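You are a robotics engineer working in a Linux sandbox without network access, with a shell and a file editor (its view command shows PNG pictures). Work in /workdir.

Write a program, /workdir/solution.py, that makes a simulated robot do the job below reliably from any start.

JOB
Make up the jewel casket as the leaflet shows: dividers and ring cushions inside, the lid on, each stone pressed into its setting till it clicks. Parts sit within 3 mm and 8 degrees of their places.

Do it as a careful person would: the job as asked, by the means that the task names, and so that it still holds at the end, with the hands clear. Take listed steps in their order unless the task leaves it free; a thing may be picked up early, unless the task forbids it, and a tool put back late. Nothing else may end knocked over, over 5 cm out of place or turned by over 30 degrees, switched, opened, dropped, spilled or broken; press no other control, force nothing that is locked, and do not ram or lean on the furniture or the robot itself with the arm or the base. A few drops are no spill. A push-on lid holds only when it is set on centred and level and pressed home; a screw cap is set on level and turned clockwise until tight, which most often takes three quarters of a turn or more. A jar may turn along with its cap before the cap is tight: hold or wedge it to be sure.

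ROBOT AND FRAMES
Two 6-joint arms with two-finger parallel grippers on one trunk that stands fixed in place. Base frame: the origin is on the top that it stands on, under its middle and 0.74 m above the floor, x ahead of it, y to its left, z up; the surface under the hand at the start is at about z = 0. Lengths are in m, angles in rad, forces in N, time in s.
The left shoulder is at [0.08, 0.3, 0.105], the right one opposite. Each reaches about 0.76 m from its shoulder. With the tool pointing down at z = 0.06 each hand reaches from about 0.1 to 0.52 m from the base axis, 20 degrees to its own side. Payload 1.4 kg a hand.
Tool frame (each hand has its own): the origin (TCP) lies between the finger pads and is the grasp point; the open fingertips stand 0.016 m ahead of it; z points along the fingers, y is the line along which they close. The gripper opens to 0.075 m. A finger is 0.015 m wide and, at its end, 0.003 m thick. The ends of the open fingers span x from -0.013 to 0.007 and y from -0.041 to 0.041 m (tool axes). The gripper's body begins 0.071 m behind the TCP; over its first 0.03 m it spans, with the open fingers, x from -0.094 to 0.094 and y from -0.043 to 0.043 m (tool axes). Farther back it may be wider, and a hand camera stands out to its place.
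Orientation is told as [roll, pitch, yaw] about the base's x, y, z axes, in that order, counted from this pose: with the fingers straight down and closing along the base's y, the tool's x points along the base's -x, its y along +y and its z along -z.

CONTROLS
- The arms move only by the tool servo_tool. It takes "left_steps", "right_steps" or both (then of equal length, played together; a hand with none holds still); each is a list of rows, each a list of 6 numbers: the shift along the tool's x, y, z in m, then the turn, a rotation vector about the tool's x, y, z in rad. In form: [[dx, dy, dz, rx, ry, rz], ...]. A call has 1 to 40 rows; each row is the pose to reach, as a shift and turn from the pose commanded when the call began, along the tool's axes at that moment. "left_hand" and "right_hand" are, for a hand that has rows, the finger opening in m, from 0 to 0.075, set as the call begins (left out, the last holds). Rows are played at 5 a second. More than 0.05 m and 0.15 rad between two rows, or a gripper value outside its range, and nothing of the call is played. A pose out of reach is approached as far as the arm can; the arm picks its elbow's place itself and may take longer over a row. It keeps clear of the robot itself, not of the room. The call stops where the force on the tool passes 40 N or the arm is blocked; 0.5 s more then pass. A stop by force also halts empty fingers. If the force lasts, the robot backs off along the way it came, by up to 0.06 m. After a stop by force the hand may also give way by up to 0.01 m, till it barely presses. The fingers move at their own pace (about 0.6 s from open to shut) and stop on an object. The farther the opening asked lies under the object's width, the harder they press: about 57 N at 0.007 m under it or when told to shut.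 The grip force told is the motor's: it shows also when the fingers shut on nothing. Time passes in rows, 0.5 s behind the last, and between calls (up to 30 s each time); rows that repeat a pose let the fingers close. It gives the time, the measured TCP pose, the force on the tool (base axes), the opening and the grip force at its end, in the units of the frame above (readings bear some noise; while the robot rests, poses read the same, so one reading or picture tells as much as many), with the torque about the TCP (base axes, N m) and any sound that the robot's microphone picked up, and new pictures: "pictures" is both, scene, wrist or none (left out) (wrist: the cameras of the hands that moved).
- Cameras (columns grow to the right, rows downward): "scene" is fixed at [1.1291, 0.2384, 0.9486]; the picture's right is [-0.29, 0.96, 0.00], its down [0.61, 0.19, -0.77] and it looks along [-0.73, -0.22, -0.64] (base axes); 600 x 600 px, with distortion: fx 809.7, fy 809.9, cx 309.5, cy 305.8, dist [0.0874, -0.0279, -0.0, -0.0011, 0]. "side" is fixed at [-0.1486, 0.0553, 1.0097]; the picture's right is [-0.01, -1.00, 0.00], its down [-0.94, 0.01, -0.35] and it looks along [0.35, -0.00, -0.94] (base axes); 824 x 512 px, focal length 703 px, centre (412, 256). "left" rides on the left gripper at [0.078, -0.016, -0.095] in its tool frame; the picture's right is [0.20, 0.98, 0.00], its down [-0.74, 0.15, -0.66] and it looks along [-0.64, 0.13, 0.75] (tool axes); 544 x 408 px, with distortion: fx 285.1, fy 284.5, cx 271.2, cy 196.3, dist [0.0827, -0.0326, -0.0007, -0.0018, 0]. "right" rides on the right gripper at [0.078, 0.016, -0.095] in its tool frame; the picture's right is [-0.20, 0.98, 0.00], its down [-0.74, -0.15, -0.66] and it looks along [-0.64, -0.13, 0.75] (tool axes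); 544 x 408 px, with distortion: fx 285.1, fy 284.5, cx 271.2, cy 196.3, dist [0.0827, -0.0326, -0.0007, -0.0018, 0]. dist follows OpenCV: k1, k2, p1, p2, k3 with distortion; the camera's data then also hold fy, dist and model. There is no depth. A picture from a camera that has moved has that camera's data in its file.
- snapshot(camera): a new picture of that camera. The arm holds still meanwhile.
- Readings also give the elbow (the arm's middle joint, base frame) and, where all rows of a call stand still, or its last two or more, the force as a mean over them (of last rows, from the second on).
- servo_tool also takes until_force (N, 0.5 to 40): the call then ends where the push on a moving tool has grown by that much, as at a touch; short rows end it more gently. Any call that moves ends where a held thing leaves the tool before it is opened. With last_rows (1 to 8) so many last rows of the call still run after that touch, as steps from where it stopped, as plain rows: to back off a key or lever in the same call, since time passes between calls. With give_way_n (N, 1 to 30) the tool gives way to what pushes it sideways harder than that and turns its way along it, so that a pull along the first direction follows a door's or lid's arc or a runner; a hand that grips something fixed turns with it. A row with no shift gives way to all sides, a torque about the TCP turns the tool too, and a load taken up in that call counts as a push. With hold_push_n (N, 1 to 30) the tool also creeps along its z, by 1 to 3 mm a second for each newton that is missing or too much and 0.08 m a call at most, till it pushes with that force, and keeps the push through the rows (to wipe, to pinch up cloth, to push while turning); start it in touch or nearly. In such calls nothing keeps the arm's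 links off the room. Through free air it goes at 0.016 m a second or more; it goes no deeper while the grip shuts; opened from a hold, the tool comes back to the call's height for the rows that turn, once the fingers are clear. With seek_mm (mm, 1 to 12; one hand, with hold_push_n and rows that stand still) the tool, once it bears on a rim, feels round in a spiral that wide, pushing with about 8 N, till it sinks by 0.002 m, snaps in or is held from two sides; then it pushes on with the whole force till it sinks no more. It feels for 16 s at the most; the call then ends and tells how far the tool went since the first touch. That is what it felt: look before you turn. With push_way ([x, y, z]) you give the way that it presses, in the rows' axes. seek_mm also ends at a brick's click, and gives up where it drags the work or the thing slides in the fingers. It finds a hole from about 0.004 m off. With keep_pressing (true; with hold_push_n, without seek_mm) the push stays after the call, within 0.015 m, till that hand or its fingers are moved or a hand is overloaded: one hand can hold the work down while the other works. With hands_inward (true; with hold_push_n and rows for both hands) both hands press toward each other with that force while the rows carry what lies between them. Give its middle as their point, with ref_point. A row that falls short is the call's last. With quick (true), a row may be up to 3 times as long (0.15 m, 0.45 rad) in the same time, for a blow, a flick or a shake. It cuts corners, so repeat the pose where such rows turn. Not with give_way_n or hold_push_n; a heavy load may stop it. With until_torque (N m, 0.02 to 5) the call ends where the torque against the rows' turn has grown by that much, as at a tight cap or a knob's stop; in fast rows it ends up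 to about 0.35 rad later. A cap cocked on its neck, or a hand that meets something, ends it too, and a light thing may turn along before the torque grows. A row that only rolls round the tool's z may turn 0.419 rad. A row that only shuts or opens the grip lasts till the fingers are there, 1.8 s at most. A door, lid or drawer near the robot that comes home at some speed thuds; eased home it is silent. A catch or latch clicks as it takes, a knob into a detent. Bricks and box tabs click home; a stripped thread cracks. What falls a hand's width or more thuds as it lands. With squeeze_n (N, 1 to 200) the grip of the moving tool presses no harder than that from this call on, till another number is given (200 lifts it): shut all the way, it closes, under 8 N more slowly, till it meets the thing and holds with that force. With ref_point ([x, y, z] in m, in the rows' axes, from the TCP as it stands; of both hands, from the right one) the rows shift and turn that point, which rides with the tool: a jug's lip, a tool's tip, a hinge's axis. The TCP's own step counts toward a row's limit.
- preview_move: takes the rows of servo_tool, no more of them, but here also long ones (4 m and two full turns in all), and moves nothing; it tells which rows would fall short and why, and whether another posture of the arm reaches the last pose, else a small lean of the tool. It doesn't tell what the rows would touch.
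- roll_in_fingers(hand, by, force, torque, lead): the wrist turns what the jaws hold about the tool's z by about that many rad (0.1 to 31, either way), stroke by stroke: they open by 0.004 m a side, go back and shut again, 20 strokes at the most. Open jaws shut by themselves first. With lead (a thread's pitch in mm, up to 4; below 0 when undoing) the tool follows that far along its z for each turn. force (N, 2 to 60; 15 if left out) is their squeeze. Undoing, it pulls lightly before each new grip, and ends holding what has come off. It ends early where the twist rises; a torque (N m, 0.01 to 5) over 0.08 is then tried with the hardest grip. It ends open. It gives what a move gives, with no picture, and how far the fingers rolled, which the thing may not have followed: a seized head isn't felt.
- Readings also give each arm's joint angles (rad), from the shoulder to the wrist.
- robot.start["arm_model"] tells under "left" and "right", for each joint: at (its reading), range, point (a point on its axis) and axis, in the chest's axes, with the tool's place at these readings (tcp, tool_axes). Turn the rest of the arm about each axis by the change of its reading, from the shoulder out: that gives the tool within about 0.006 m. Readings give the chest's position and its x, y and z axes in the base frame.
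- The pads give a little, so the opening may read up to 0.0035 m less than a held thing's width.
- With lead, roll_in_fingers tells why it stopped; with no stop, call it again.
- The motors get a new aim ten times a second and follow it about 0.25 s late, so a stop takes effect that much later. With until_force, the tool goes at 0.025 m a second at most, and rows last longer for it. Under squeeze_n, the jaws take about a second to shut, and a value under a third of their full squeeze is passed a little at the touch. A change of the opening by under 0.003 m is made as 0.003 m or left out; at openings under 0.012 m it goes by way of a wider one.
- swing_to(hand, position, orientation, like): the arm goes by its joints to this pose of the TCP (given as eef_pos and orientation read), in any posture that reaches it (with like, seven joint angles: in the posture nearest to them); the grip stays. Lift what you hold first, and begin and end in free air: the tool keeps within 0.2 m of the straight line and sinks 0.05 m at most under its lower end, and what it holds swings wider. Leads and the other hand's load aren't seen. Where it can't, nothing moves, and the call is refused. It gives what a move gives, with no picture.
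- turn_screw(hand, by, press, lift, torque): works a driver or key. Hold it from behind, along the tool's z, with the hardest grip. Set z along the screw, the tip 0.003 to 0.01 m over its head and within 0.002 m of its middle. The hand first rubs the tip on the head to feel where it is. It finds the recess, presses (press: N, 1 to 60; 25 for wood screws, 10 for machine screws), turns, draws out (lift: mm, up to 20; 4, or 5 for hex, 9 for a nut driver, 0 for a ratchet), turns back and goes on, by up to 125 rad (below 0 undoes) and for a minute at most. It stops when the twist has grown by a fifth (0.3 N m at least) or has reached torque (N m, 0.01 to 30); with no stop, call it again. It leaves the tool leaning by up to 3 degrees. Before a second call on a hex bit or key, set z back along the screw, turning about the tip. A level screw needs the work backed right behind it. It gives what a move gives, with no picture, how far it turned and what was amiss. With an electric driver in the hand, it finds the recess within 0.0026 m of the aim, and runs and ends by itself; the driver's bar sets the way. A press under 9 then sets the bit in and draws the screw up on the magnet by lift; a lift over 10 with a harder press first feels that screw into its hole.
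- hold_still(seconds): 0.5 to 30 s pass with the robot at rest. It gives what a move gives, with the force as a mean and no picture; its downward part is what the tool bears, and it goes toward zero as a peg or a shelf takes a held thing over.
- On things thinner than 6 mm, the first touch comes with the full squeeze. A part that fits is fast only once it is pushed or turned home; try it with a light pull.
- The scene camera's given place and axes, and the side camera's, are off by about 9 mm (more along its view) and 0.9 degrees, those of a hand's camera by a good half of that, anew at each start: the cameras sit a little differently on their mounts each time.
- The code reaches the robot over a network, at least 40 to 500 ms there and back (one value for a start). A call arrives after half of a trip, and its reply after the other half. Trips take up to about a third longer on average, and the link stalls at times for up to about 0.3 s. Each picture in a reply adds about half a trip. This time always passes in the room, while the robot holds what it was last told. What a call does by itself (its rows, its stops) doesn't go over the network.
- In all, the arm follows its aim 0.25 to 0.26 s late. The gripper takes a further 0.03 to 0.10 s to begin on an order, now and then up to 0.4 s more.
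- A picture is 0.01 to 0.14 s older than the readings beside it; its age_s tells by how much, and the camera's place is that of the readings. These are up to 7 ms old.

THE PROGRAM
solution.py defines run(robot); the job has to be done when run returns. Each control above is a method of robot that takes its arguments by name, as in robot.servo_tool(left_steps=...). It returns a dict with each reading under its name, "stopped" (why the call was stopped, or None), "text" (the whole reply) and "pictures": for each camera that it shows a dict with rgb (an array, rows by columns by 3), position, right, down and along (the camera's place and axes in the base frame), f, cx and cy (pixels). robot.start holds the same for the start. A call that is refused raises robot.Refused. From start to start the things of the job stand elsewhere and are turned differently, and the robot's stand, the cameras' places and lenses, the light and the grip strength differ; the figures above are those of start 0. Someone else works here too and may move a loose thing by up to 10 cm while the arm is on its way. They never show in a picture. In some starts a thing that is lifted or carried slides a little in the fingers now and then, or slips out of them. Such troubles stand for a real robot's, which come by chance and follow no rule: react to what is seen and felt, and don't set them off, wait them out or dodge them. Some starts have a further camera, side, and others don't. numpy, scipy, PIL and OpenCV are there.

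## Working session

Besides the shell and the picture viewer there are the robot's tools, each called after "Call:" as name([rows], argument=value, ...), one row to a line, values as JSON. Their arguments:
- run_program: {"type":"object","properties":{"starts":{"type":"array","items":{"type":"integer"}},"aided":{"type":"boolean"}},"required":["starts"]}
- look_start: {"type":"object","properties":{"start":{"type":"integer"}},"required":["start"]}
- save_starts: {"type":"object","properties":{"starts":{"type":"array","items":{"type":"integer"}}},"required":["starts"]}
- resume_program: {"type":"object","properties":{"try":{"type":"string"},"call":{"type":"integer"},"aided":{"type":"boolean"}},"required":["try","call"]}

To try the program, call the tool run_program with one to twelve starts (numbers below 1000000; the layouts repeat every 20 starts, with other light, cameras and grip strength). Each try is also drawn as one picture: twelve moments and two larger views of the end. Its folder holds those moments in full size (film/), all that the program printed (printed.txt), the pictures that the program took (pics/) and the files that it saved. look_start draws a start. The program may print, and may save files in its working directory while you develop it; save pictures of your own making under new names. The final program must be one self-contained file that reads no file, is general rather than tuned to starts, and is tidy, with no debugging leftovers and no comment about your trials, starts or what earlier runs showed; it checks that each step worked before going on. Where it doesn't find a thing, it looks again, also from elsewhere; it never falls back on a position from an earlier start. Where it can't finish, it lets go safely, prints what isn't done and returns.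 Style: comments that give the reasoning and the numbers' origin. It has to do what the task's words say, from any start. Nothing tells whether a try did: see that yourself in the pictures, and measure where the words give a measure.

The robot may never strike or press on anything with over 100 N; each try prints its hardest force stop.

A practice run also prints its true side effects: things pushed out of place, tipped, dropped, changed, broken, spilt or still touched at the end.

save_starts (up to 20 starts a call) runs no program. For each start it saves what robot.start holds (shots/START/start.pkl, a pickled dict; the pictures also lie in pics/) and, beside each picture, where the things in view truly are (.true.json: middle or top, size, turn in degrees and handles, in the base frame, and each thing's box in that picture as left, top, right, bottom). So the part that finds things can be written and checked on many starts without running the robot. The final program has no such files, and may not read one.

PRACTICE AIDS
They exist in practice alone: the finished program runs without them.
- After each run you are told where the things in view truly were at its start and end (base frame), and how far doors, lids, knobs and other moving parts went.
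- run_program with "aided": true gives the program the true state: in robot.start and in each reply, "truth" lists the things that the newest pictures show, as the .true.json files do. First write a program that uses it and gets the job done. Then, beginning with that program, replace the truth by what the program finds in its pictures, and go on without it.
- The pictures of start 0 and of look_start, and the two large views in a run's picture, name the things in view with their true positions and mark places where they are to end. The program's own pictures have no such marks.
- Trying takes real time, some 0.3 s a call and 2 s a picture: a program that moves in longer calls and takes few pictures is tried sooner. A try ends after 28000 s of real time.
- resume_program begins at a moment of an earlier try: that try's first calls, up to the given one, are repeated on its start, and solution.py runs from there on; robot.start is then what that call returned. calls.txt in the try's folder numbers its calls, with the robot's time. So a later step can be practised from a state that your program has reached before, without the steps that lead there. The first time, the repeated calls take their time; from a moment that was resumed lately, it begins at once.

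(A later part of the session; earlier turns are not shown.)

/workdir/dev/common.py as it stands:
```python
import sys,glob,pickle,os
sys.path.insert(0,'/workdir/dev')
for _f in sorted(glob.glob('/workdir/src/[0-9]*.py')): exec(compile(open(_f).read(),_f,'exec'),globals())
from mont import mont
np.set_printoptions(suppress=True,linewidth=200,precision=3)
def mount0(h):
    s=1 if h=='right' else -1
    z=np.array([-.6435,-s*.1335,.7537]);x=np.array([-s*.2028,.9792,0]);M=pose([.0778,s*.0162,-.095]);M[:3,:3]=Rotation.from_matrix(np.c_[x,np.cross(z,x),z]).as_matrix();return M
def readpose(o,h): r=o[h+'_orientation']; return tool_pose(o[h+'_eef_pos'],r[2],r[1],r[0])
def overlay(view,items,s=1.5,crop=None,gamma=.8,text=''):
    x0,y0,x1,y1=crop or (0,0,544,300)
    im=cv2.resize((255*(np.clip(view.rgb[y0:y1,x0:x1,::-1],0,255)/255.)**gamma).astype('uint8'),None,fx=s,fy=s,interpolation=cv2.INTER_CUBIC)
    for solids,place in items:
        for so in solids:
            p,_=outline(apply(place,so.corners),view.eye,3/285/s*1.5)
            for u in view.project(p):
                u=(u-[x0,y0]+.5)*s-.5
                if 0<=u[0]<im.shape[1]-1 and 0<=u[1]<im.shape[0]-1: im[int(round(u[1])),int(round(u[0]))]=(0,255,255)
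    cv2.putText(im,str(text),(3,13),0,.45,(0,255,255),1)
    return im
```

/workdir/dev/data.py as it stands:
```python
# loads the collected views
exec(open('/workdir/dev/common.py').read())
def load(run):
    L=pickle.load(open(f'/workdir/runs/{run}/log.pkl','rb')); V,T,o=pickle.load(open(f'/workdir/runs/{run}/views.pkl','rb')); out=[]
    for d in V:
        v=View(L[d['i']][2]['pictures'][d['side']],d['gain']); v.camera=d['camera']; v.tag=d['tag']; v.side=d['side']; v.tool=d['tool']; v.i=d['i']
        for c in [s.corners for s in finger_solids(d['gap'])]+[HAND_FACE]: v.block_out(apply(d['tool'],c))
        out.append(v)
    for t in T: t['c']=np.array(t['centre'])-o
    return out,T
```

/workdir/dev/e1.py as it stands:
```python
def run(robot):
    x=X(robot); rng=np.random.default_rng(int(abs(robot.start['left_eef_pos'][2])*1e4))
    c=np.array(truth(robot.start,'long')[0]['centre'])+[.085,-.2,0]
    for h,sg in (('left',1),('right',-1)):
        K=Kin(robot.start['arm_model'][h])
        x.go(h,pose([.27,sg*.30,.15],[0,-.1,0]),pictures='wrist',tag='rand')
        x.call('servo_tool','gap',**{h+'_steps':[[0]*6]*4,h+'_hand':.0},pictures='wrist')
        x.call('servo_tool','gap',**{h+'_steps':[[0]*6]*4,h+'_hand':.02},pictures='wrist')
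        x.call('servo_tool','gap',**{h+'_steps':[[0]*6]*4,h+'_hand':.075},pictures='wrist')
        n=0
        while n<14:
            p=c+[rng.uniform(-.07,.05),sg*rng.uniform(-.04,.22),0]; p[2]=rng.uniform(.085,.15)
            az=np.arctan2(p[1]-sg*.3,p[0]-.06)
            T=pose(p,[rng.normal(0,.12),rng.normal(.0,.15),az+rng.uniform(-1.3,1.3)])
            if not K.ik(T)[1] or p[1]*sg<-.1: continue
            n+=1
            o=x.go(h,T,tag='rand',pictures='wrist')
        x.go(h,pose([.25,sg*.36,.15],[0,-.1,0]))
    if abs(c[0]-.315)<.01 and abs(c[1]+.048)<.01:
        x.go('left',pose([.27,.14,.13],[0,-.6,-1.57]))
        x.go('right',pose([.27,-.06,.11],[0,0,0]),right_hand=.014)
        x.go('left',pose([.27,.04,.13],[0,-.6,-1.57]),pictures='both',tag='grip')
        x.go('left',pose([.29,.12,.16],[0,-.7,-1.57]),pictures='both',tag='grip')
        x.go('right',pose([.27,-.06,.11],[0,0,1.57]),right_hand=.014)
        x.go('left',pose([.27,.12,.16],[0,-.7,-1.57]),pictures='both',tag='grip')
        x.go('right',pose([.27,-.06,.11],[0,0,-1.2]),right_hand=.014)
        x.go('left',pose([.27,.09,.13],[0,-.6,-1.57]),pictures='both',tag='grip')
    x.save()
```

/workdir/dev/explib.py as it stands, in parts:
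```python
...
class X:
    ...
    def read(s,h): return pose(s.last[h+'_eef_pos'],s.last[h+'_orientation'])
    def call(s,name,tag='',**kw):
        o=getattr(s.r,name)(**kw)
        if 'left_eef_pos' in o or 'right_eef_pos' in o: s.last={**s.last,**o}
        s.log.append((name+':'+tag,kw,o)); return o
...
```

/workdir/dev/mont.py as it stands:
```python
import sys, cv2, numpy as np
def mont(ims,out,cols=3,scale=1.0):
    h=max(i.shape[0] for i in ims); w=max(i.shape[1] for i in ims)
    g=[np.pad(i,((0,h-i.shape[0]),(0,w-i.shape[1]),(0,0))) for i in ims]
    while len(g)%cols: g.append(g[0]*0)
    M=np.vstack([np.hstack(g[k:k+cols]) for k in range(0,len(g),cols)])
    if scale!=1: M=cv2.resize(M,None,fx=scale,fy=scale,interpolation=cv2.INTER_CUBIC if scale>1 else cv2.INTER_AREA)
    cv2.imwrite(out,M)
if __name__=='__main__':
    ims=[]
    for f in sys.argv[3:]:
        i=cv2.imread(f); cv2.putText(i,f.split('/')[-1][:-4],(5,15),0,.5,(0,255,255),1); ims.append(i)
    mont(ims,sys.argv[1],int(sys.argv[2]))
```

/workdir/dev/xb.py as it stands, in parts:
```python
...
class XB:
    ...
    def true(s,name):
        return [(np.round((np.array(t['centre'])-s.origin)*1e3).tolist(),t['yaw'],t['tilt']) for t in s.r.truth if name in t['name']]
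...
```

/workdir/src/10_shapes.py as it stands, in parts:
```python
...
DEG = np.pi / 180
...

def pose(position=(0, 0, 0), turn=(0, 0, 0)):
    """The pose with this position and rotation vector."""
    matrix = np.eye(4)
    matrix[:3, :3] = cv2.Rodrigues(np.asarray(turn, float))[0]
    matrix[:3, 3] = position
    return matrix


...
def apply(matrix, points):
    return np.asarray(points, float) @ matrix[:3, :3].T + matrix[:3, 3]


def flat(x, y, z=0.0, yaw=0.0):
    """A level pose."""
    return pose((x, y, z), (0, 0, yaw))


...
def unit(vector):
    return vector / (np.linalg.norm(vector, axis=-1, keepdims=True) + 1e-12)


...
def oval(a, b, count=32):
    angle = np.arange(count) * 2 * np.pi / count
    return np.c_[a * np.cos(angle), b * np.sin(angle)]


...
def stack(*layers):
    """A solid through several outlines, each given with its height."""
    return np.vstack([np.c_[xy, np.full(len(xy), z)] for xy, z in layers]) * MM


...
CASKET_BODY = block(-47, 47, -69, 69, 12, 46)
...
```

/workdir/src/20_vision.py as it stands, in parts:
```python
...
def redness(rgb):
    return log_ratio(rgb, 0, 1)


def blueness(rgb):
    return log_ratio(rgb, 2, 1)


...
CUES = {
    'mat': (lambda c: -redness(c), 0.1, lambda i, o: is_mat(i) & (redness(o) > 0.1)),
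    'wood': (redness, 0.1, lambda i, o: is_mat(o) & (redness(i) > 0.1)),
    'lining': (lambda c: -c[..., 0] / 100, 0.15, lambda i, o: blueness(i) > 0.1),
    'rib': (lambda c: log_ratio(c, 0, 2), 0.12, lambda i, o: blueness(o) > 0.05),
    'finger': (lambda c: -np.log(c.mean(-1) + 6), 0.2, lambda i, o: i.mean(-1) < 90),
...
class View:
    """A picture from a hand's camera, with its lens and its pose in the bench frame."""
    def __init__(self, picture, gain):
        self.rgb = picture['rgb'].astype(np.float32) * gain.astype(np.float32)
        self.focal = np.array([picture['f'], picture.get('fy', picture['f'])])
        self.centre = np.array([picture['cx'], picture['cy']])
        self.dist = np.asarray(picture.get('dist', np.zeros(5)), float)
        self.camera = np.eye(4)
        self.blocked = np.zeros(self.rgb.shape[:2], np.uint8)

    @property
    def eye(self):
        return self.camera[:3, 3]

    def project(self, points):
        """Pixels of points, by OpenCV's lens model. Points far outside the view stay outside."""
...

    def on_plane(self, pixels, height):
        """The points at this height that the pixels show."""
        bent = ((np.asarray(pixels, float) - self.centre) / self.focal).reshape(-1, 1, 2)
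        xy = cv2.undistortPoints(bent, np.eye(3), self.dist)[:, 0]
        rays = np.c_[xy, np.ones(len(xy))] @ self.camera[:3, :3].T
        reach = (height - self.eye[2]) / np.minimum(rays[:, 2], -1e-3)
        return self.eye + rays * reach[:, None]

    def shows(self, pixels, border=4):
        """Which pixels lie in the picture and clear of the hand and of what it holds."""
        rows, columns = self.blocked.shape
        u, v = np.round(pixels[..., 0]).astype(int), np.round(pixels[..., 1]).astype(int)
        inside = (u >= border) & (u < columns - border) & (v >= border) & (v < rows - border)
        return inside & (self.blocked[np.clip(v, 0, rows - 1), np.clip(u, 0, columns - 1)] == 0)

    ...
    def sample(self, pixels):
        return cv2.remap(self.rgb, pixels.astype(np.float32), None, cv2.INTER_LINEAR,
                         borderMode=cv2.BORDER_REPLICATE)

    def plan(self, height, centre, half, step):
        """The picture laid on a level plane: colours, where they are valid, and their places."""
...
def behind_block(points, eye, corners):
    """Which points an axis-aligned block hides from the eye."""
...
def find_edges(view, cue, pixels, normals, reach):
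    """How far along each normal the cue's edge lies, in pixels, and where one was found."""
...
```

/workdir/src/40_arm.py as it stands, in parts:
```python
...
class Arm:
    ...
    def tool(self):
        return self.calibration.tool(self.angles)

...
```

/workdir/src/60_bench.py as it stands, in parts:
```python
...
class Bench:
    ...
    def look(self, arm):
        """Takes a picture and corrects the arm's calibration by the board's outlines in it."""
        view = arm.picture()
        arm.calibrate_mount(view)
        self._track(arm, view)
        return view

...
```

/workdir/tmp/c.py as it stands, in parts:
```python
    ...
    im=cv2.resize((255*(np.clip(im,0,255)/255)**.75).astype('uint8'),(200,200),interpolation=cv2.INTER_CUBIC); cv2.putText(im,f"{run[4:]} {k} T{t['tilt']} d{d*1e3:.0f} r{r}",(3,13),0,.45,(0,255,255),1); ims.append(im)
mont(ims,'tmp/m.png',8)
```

View /workdir/runs/010_start7/film.png

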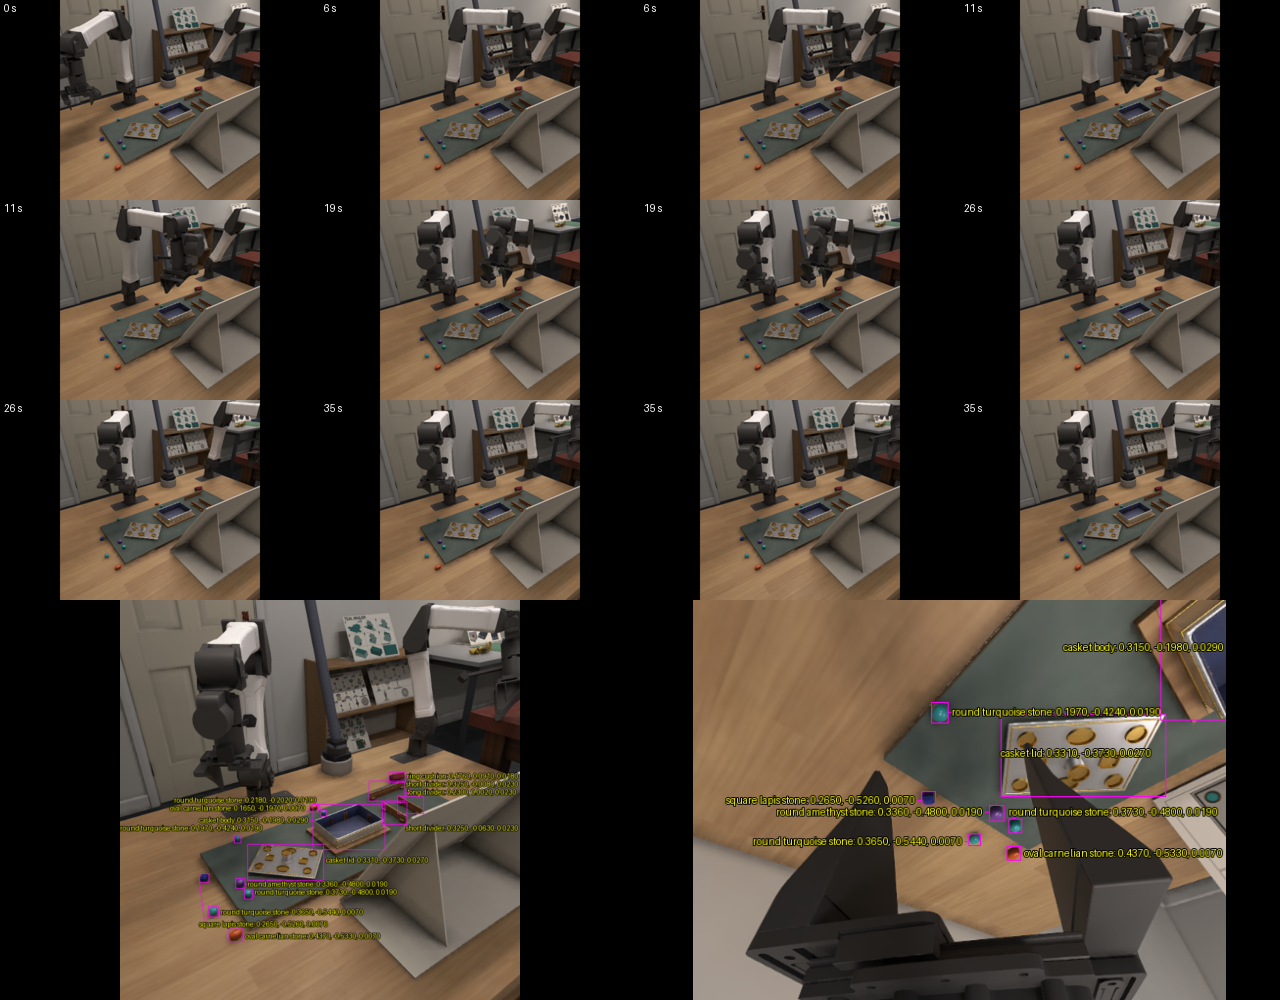

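```bash
cd /workdir; ls shots/7 shots/7/pics; cat > tmp/d.py <<'EOF'
exec(open('/workdir/dev/common.py').read())
import json
ims=[]
for s in range(20):
    st=pickle.load(open(f'shots/{s}/start.pkl','rb'))
    print(s,np.array(st['left_eef_pos']),np.array(st['right_eef_pos']),np.array(st['left_orientation']),np.array(st['right_orientation']),list(st['pictures']))
    p=st['pictures']['scene']; im=cv2.resize(p['rgb'][...,::-1],(360,360),interpolation=cv2.INTER_AREA); cv2.putText(im,str(s),(3,20),0,.7,(0,255,255),2); ims.append(im)
    T=[]
    for f in glob.glob(f'shots/{s}/pics/*.true.json'):
        j=json.load(open(f)); T+= j if isinstance(j,list) else j.get('things',[])
    o=[np.array(t.get('centre',t.get('middle')))+[.085,-.2,-.023] for t in T if 'long div' in t['name']]
    if o: print('    ',{t['name']:((np.array(t.get('centre',t.get('middle')))-o[0])*1e3).round().tolist() for t in T if not any(k in t['name'] for k in('stone','cushion','casket','divider'))})
mont(ims,'tmp/m.png',5)
EOF
python3 tmp/d.py
```

```text
shots/7:
pics
start.pkl

shots/7/pics:
000_left.json
000_left.png
000_left.true.json
000_right.json
000_right.png
000_right.true.json
000_scene.json
000_scene.png
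000_scene.true.json
000_side.json
000_side.png
000_side.true.json
0 [0.396 0.297 0.12 ] [ 0.398 -0.297  0.125] [-0.005  0.026  0.   ] [0.003 0.028 0.   ] ['scene', 'right', 'left', 'side']
     {}
1 [0.398 0.296 0.114] [ 0.398 -0.297  0.121] [-0.003  0.019 -0.002] [ 0.003  0.028 -0.002] ['scene', 'right', 'left', 'side']
     {}
2 [0.399 0.297 0.113] [ 0.398 -0.297  0.121] [-0.003  0.018 -0.002] [0.003 0.031 0.002] ['scene', 'right', 'left', 'side']
     {}
3 [0.397 0.296 0.114] [ 0.398 -0.297  0.121] [-0.004  0.024  0.   ] [ 0.     0.029 -0.009] ['scene', 'right', 'left', 'side']
     {}
4 [0.397 0.296 0.113] [ 0.398 -0.297  0.12 ] [-0.005  0.023 -0.002] [0.003 0.028 0.   ] ['scene', 'right', 'left', 'side']
     {}
5 [0.399 0.297 0.114] [ 0.234 -0.501  0.12 ] [-0.005  0.018  0.   ] [-0.01   0.001 -0.002] ['scene', 'right', 'left', 'side']
     {}
6 [0.398 0.297 0.107] [ 0.398 -0.298  0.121] [-0.004  0.021  0.   ] [0.005 0.031 0.016] ['scene', 'right', 'left', 'side']
     {}
7 [0.398 0.297 0.128] [ 0.159 -0.537  0.124] [-0.002  0.021 -0.002] [ 0.     0.014 -0.004] ['scene', 'right', 'left', 'side']
     {'nail brush': [147.0, 698.0, 177.0], 'soldering board': [250.0, 788.0, 167.0]}
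8 [0.398 0.297 0.114] [ 0.397 -0.297  0.121] [-0.004  0.019  0.   ] [0.004 0.031 0.003] ['scene', 'right', 'left', 'side']
     {'order board': [-15.0, -329.0, -164.0]}
9 [0.399 0.296 0.118] [ 0.396 -0.297  0.123] [-0.004  0.017 -0.002] [0.002 0.035 0.   ] ['scene', 'right', 'left', 'side']
     {}
10 [0.398 0.296 0.112] [ 0.398 -0.296  0.119] [-0.003  0.019 -0.004] [0.003 0.03  0.002] ['scene', 'right', 'left', 'side']
     {}
11 [0.398 0.297 0.114] [ 0.187 -0.628  0.12 ] [-0.003  0.019  0.   ] [-0.014  0.003 -0.003] ['scene', 'right', 'left', 'side']
     {}
12 [0.397 0.297 0.113] [ 0.399 -0.297  0.12 ] [-0.003  0.021 -0.002] [0.003 0.028 0.   ] ['scene', 'right', 'left', 'side']
     {}
13 [0.398 0.297 0.113] [ 0.398 -0.297  0.119] [-0.004  0.019 -0.001] [0.002 0.029 0.   ] ['scene', 'right', 'left', 'side']
     {}
14 [0.397 0.297 0.114] [ 0.168 -0.538  0.121] [-0.004  0.025 -0.002] [-0.012  0.004 -0.004] ['scene', 'right', 'left', 'side']
     {}
15 [0.396 0.297 0.114] [ 0.398 -0.297  0.121] [-0.003  0.026 -0.002] [0.002 0.028 0.   ] ['scene', 'right', 'left', 'side']
     {}
16 [0.398 0.296 0.102] [ 0.398 -0.297  0.126] [-0.005  0.019 -0.002] [0.002 0.025 0.   ] ['scene', 'right', 'left', 'side']
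     {}
17 [0.397 0.296 0.116] [ 0.396 -0.297  0.123] [-0.005  0.023 -0.002] [0.005 0.037 0.   ] ['scene', 'right', 'left', 'side']
     {}
18 [0.397 0.296 0.12 ] [ 0.398 -0.297  0.126] [-0.003  0.025 -0.002] [ 0.002  0.023 -0.007] ['scene', 'right', 'left', 'side']
     {}
19 [0.399 0.296 0.111] [ 0.398 -0.297  0.12 ] [-0.005  0.019 -0.002] [ 0.002  0.028 -0.002] ['scene', 'right', 'left', 'side']
     {}
```

View /workdir/tmp/m.png

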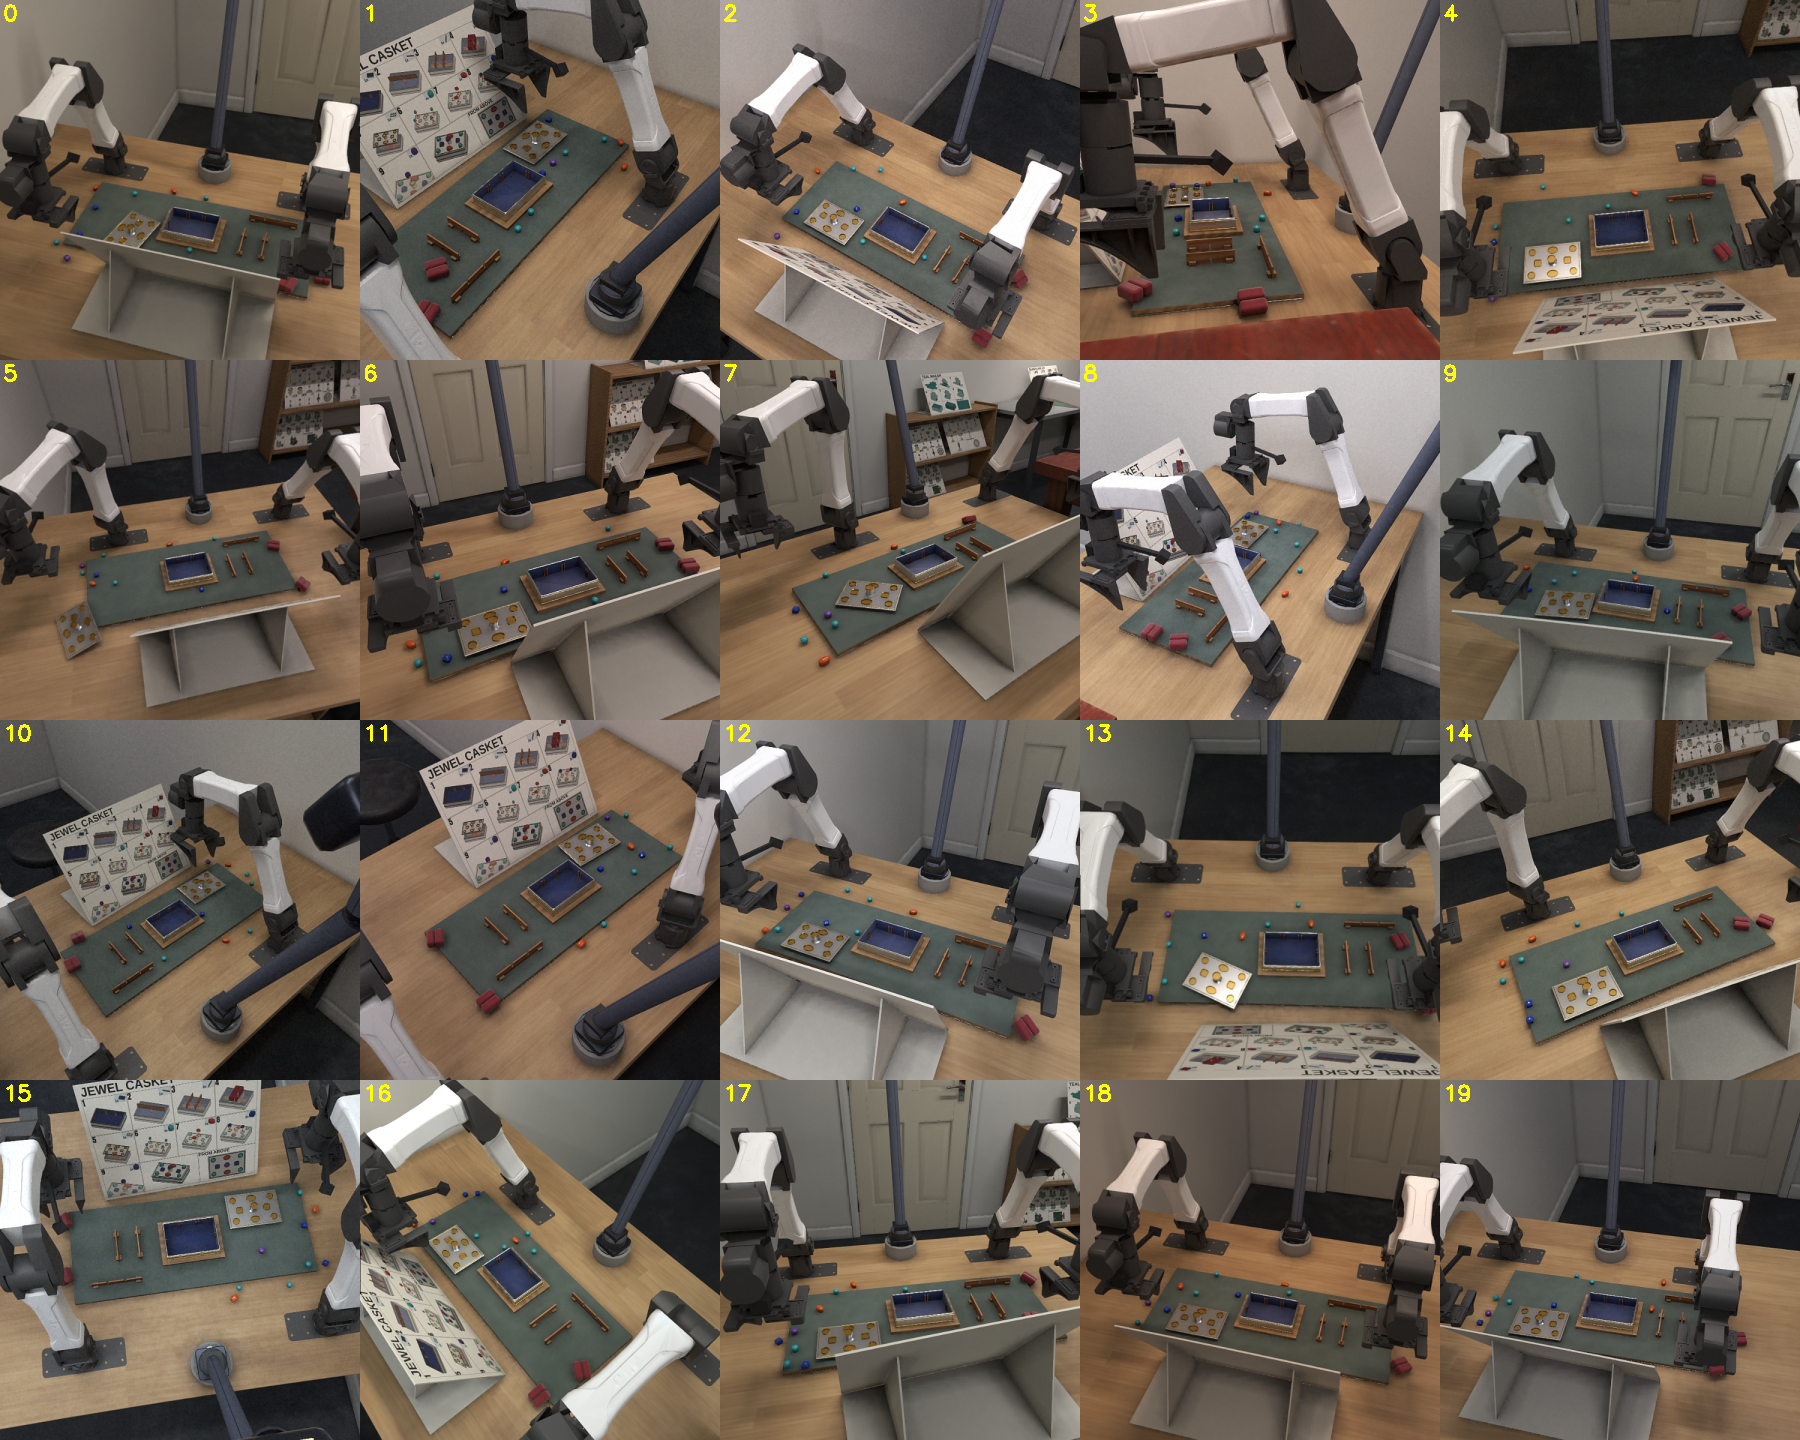

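```bash
cd /workdir; cat > tmp/e.py <<'EOF'
exec(open('/workdir/dev/common.py').read())
ims=[]
for s in (7,11):
    st=pickle.load(open(f'shots/{s}/start.pkl','rb'))
    for c in ('side','left'):
        p=st['pictures'][c]; v=View(p,np.ones(3)); v.camera=pose(p['position']); v.camera[:3,:3]=np.column_stack([p[k] for k in('right','down','along')])
        im=(255*(p['rgb'][...,::-1]/255.)**.7).astype('uint8').copy()
        for z,col in((0,(0,255,0)),(.16,(0,255,255))):
          for x in np.arange(-.2,.9,.1):
            for y in np.arange(.3,.61,.1):
                u=v.project(np.array([x,y,z])); cv2.circle(im,tuple(int(k) for k in u),2,col,-1)
                if z>0: cv2.putText(im,'%.1f,%.1f'%(x,y),tuple(int(k) for k in u),0,.35,col,1)
        ims.append(cv2.copyMakeBorder(im,0,512-im.shape[0],0,824-im.shape[1],cv2.BORDER_CONSTANT))
mont(ims,'tmp/m.png',2)
EOF
python3 tmp/e.py
```

```text
(no output)
```

View /workdir/tmp/m.png

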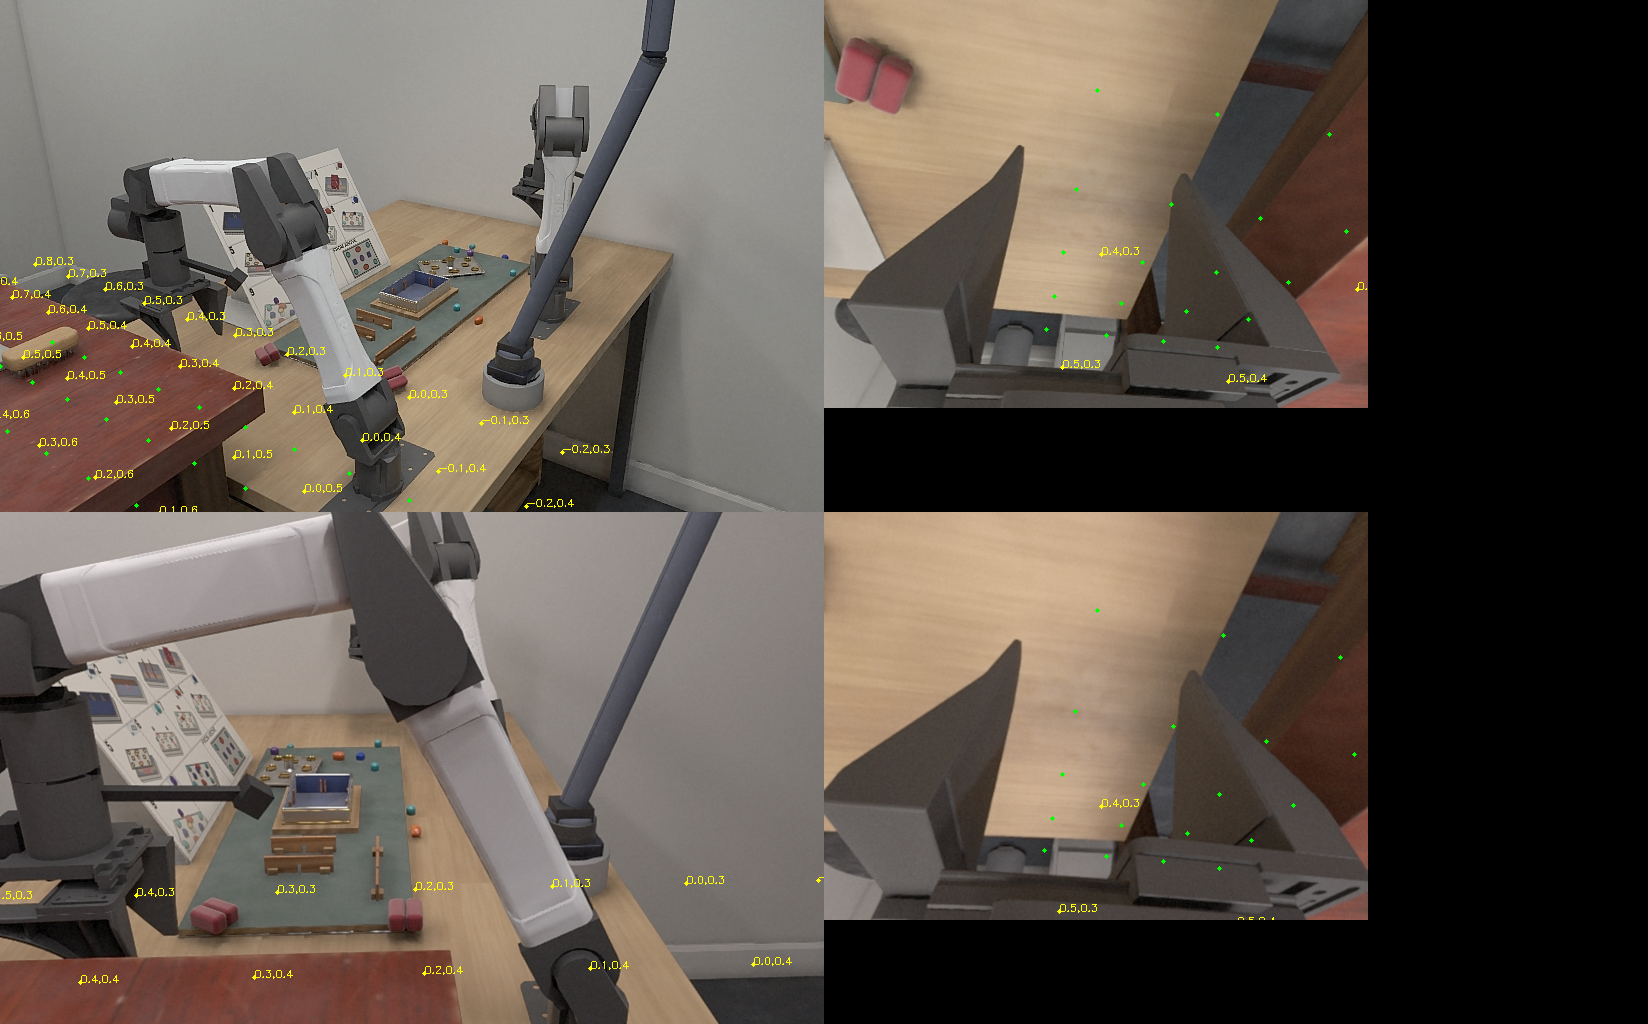

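```bash
cd /workdir
cat >> dev/data.py <<'EOF'
RUNS=['009_start0','009_start4','009_start10','009_start12','010_start2','010_start5','010_start6','010_start15','010_start19']
EOF
cat > tmp/f.py <<'EOF'
exec(open('/workdir/dev/data.py').read())
S={}
im=np.full((900,1200,3),255,np.uint8)
col={'turq':(200,200,0),'carn':(0,120,255),'lapis':(255,0,0),'amet':(200,0,160),'cush':(60,0,180),'divi':(0,80,110),'bg':(170,170,170),'lid':(0,200,200)}
P=lambda r,b:(np.clip(500+r*300,0,1199).astype(int),np.clip(450-b*250,0,899).astype(int))
for run in RUNS:
  V,T=load(run)
  for v in V:
    c,ok,p=v.plan(0.0,(-.05,0),(.17,.45),.006); ok&=((np.abs(p[...,0])>.1)|(np.abs(p[...,1])>.12))
    S.setdefault('bg',[]).append(c[ok])
    for t in T:
        k=[k for k in col if k in t['name']]
        if not k: continue
        g=np.array(list(itertools.product(np.linspace(-1,1,5),repeat=3)))*np.array(t['size'])*(.25 if k[0]!='divi' else .3)
        u=v.project(apply(flat(*t['c'],t['yaw']*DEG),g))
        if np.linalg.norm(t['c']-v.eye)<.33 and v.shows(u,20).all() and not behind_block(t['c'][None],v.eye,CASKET_BODY*1.3)[0]: S.setdefault(k[0],[]).append(v.sample(u[None])[0])
for k in ['bg']+[k for k in col if k!='bg']:
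    c=np.vstack(S[k]); x,y=P(redness(c),blueness(c)); im[y,x]=col[k]
    print(k,len(c),'red',np.percentile(redness(c),[2,10,50,90,98]),'blue',np.percentile(blueness(c),[2,10,50,90,98]),'G',np.percentile(c[:,1],[2,50,98]).round())
for r in np.arange(-1.5,2.1,.5):
    x,y=P(np.array(r),np.array(0.)); cv2.line(im,(int(x),0),(int(x),900),(0,0,0) if r==0 else (220,220,220)); x,y=P(np.array(0.),np.array(r)); cv2.line(im,(0,int(y)),(1200,int(y)),(0,0,0) if r==0 else (220,220,220))
cv2.imwrite('tmp/m.png',im)
EOF
python3 tmp/f.py
```

```text
bg 381368 red [-0.124 -0.107  0.07   0.221  0.444] blue [-0.503 -0.319 -0.099 -0.052  0.042] G [ 28.  87. 153.]
turq 18625 red [-1.036 -0.97  -0.824 -0.549 -0.388] blue [-0.111 -0.029  0.015  0.034  0.045] G [ 39. 103. 170.]
carn 9625 red [0.333 0.547 0.757 0.817 0.883] blue [-0.862 -0.786 -0.635 -0.304 -0.179] G [ 25.  63. 130.]
lapis 12625 red [-0.475 -0.385 -0.256 -0.102 -0.028] blue [0.206 0.495 0.762 0.866 0.919] G [ 18.  46. 132.]
amet 6875 red [0.083 0.21  0.375 0.428 0.462] blue [0.162 0.386 0.603 0.69  0.732] G [ 19.  52. 120.]
cush 10250 red [0.342 0.447 0.771 0.916 0.97 ] blue [0.003 0.026 0.072 0.107 0.131] G [12. 40. 79.]
divi 7500 red [0.168 0.3   0.376 0.444 0.489] blue [-0.578 -0.506 -0.389 -0.287 -0.192] G [ 23.  44. 120.]
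lid 5000 red [-0.032 -0.013  0.017  0.231  0.331] blue [-0.921 -0.652 -0.033  0.006  0.022] G [ 52. 121. 262.]
```

View /workdir/tmp/m.png

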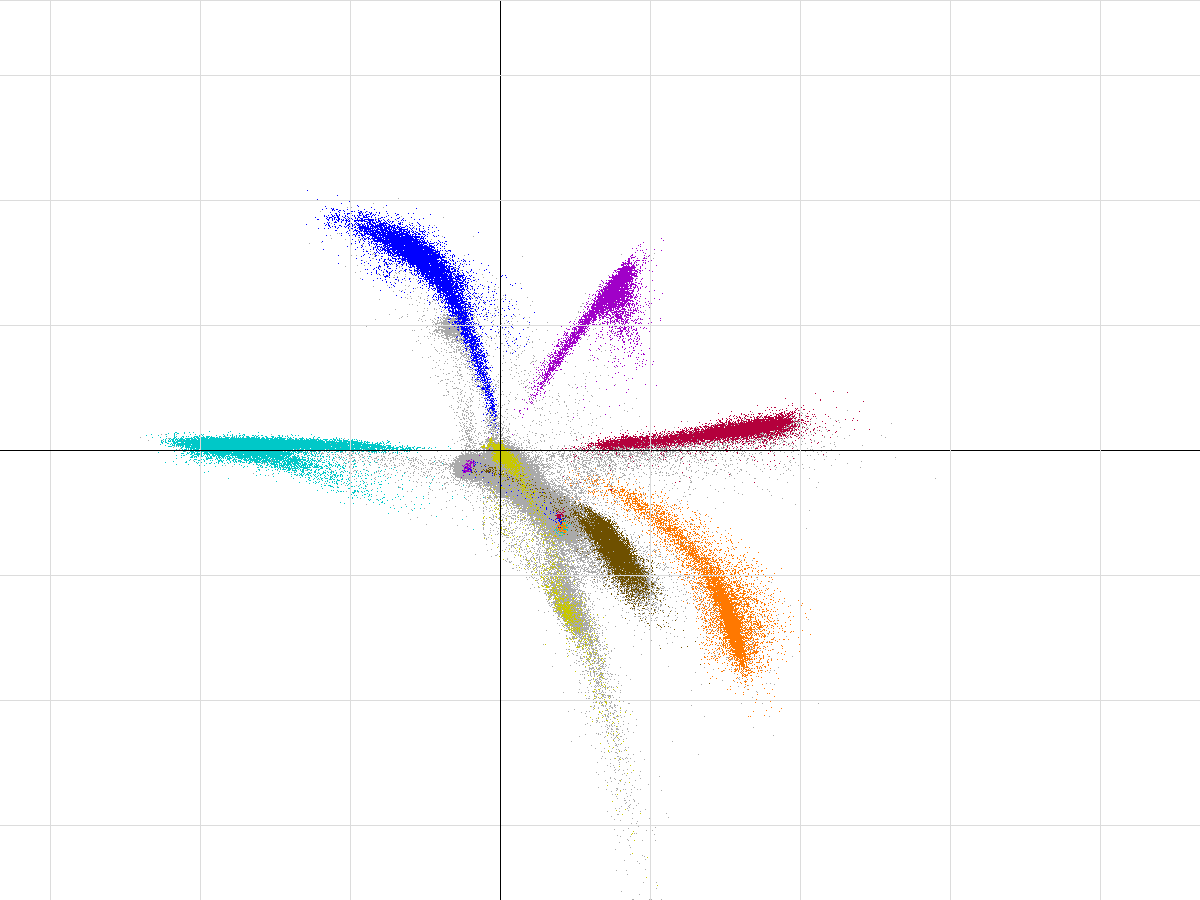

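```bash
cd /workdir; cat > src/25_blobs.py <<'EOF'


# ---------------------------------------------------------------- stones and cushions in pictures

PALETTE = {  # redness and blueness, once the colours are balanced on the mat
    'turquoise': (-0.62, 0.0), 'lapis': (-0.15, 0.55), 'amethyst': (0.33, 0.45),
    'carnelian': (0.74, -0.55), 'cushion': (0.68, 0.05), 'mat': (-0.1, -0.07),
    'table': (0.22, -0.3), 'grey': (0.0, -0.02), 'divider': (0.38, -0.42), 'gold': (0.28, -0.8)}


def chroma(rgb):
    return np.stack([redness(rgb), blueness(rgb)], -1)


def colour_index(rgb):
    """For each pixel, the number of the nearest colour in the palette."""
    centres = np.array(list(PALETTE.values()), np.float32)
    return (chroma(rgb) @ centres.T - (centres ** 2).sum(1) / 2).argmax(-1)


def has_colour(rgb, name):
    return colour_index(rgb) == list(PALETTE).index(name)


def colour_cue(name):
    way = unit(np.array(PALETTE[name]))
    return lambda c: chroma(c) @ way, 0.08, lambda i, o: ~has_colour(o, name)


CUES.update({name: colour_cue(name) for name in list(PALETTE)[:5]})


class Blob:
    """A patch of one colour, kept as the planes through the eye that touch it all round.
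    A convex thing that causes it touches each of these planes."""

    WAYS = oval(1, 1, 24)

    def __init__(self, view, colour, pixels):
        self.view, self.eye = view, view.eye
        hull = cv2.convexHull(pixels.astype(np.float32))[:, 0]
        self.area = cv2.contourArea(hull)
        # Each corner of the hull is moved onto the nearest edge, to a fraction of a pixel.
        ways = oval(1, 1, 48)
        lead = pixels @ ways.T
        weight = np.exp(2 * (lead - lead.max(0)))
        rim = weight.T @ pixels / weight.sum(0)[:, None]
        rim += ways * (lead.max(0) + 0.5 - (rim * ways).sum(1))[:, None]
        offset, found = find_edges(view, colour, rim, ways, 2.5)
        rim += ways * np.where(found, offset, 0)[:, None]
        rays = unit(view.on_plane(rim, view.eye[2] - 1) - self.eye) if 0 else view.rays(rim)
        self.ray = unit(rays.mean(0))
        along = view.rays(rim + ways[:, ::-1] * (1, -1)) - rays
        normals = unit(np.cross(rays, along))
        normals *= np.sign(((rays - self.ray) * normals).sum(1, keepdims=True))
        around = rim[:, None] + oval(2, 2, 4)
        clear = view.shows(around).all(1) & found
        self.whole = clear.mean()
        self.rays, self.normals, self.rim = rays[clear], normals[clear], rim[clear]


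def find_blobs(view, colour):
    if view.colours is None:
        view.colours = colour_index(cv2.GaussianBlur(view.rgb, (0, 0), 0.7))
    mask = (view.colours == list(PALETTE).index(colour)).astype(np.uint8)
    mask = cv2.morphologyEx(mask, cv2.MORPH_OPEN, np.ones((3, 3), np.uint8))
    count, labels = cv2.connectedComponents(cv2.dilate(mask, np.ones((3, 3), np.uint8)))
    blobs = []
    for label in range(1, count):
        pixels = np.argwhere((labels == label) & (mask > 0))[:, ::-1].astype(float)
        if len(pixels) >= 25:
            blobs.append(Blob(view, colour, pixels))
    return blobs
EOF
python3 - <<'EOF'
import re
s=open('/workdir/src/20_vision.py').read()
old=s[s.index("    def on_plane(self"):s.index("    def shows(self")]
new='''    def rays(self, pixels):
        """The directions in which the pixels look."""
        bent = ((np.asarray(pixels, float) - self.centre) / self.focal).reshape(-1, 1, 2)
        xy = cv2.undistortPoints(bent, np.eye(3), self.dist)[:, 0]
        return unit(np.c_[xy, np.ones(len(xy))] @ self.camera[:3, :3].T)

'''
s=s.replace(old,new).replace("        self.blocked = np.zeros(self.rgb.shape[:2], np.uint8)\n","        self.blocked = np.zeros(self.rgb.shape[:2], np.uint8)\n        self.colours = None\n")
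open('/workdir/src/20_vision.py','w').write(s)
s=open('/workdir/src/25_blobs.py').read()
s=s.replace("unit(view.on_plane(rim, view.eye[2] - 1) - self.eye) if 0 else ","")
open('/workdir/src/25_blobs.py','w').write(s)
EOF
grep -n on_plane src/*
cat > tmp/c.py <<'EOF'
exec(open('/workdir/dev/data.py').read())
ims=[]
for run in RUNS:
  V,T=load(run)
  for k,v in enumerate(V):
    if sys.argv[1] not in v.tag: continue
    t=min([t for t in T if t['name']==v.tag],key=lambda t:np.linalg.norm(t['c'][:2]-v.tool[:2,3]))
    if 'stone' in v.tag and t['tilt']==0 and np.random.rand()<.8: continue
    u=v.project(t['c']).round().astype(int); d=np.linalg.norm(t['c']-v.eye); r=int(max(t['size'])*285/d*.9)+4
    im=cv2.copyMakeBorder(v.rgb,200,200,200,200,cv2.BORDER_CONSTANT)[u[1]+200-r:u[1]+200+r,u[0]+200-r:u[0]+200+r,::-1]
    im=cv2.resize((255*(np.clip(im,0,255)/255)**.75).astype('uint8'),(200,200),interpolation=cv2.INTER_CUBIC); cv2.putText(im,f"{run[4:]} {k} T{t['tilt']} d{d*1e3:.0f}",(3,13),0,.45,(0,255,255),1); ims.append(im)
    for b in find_blobs(v,[c for c in PALETTE if c in v.tag][0]):
        for p in b.rim: cv2.circle(im,tuple(((p-u+r+.5)*100/r-.5).round().astype(int).tolist()),1,(0,255,255),-1)
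mont(ims[:48],'tmp/m.png',8)
EOF
python3 tmp/c.py stone
```

```text
(no output)
```

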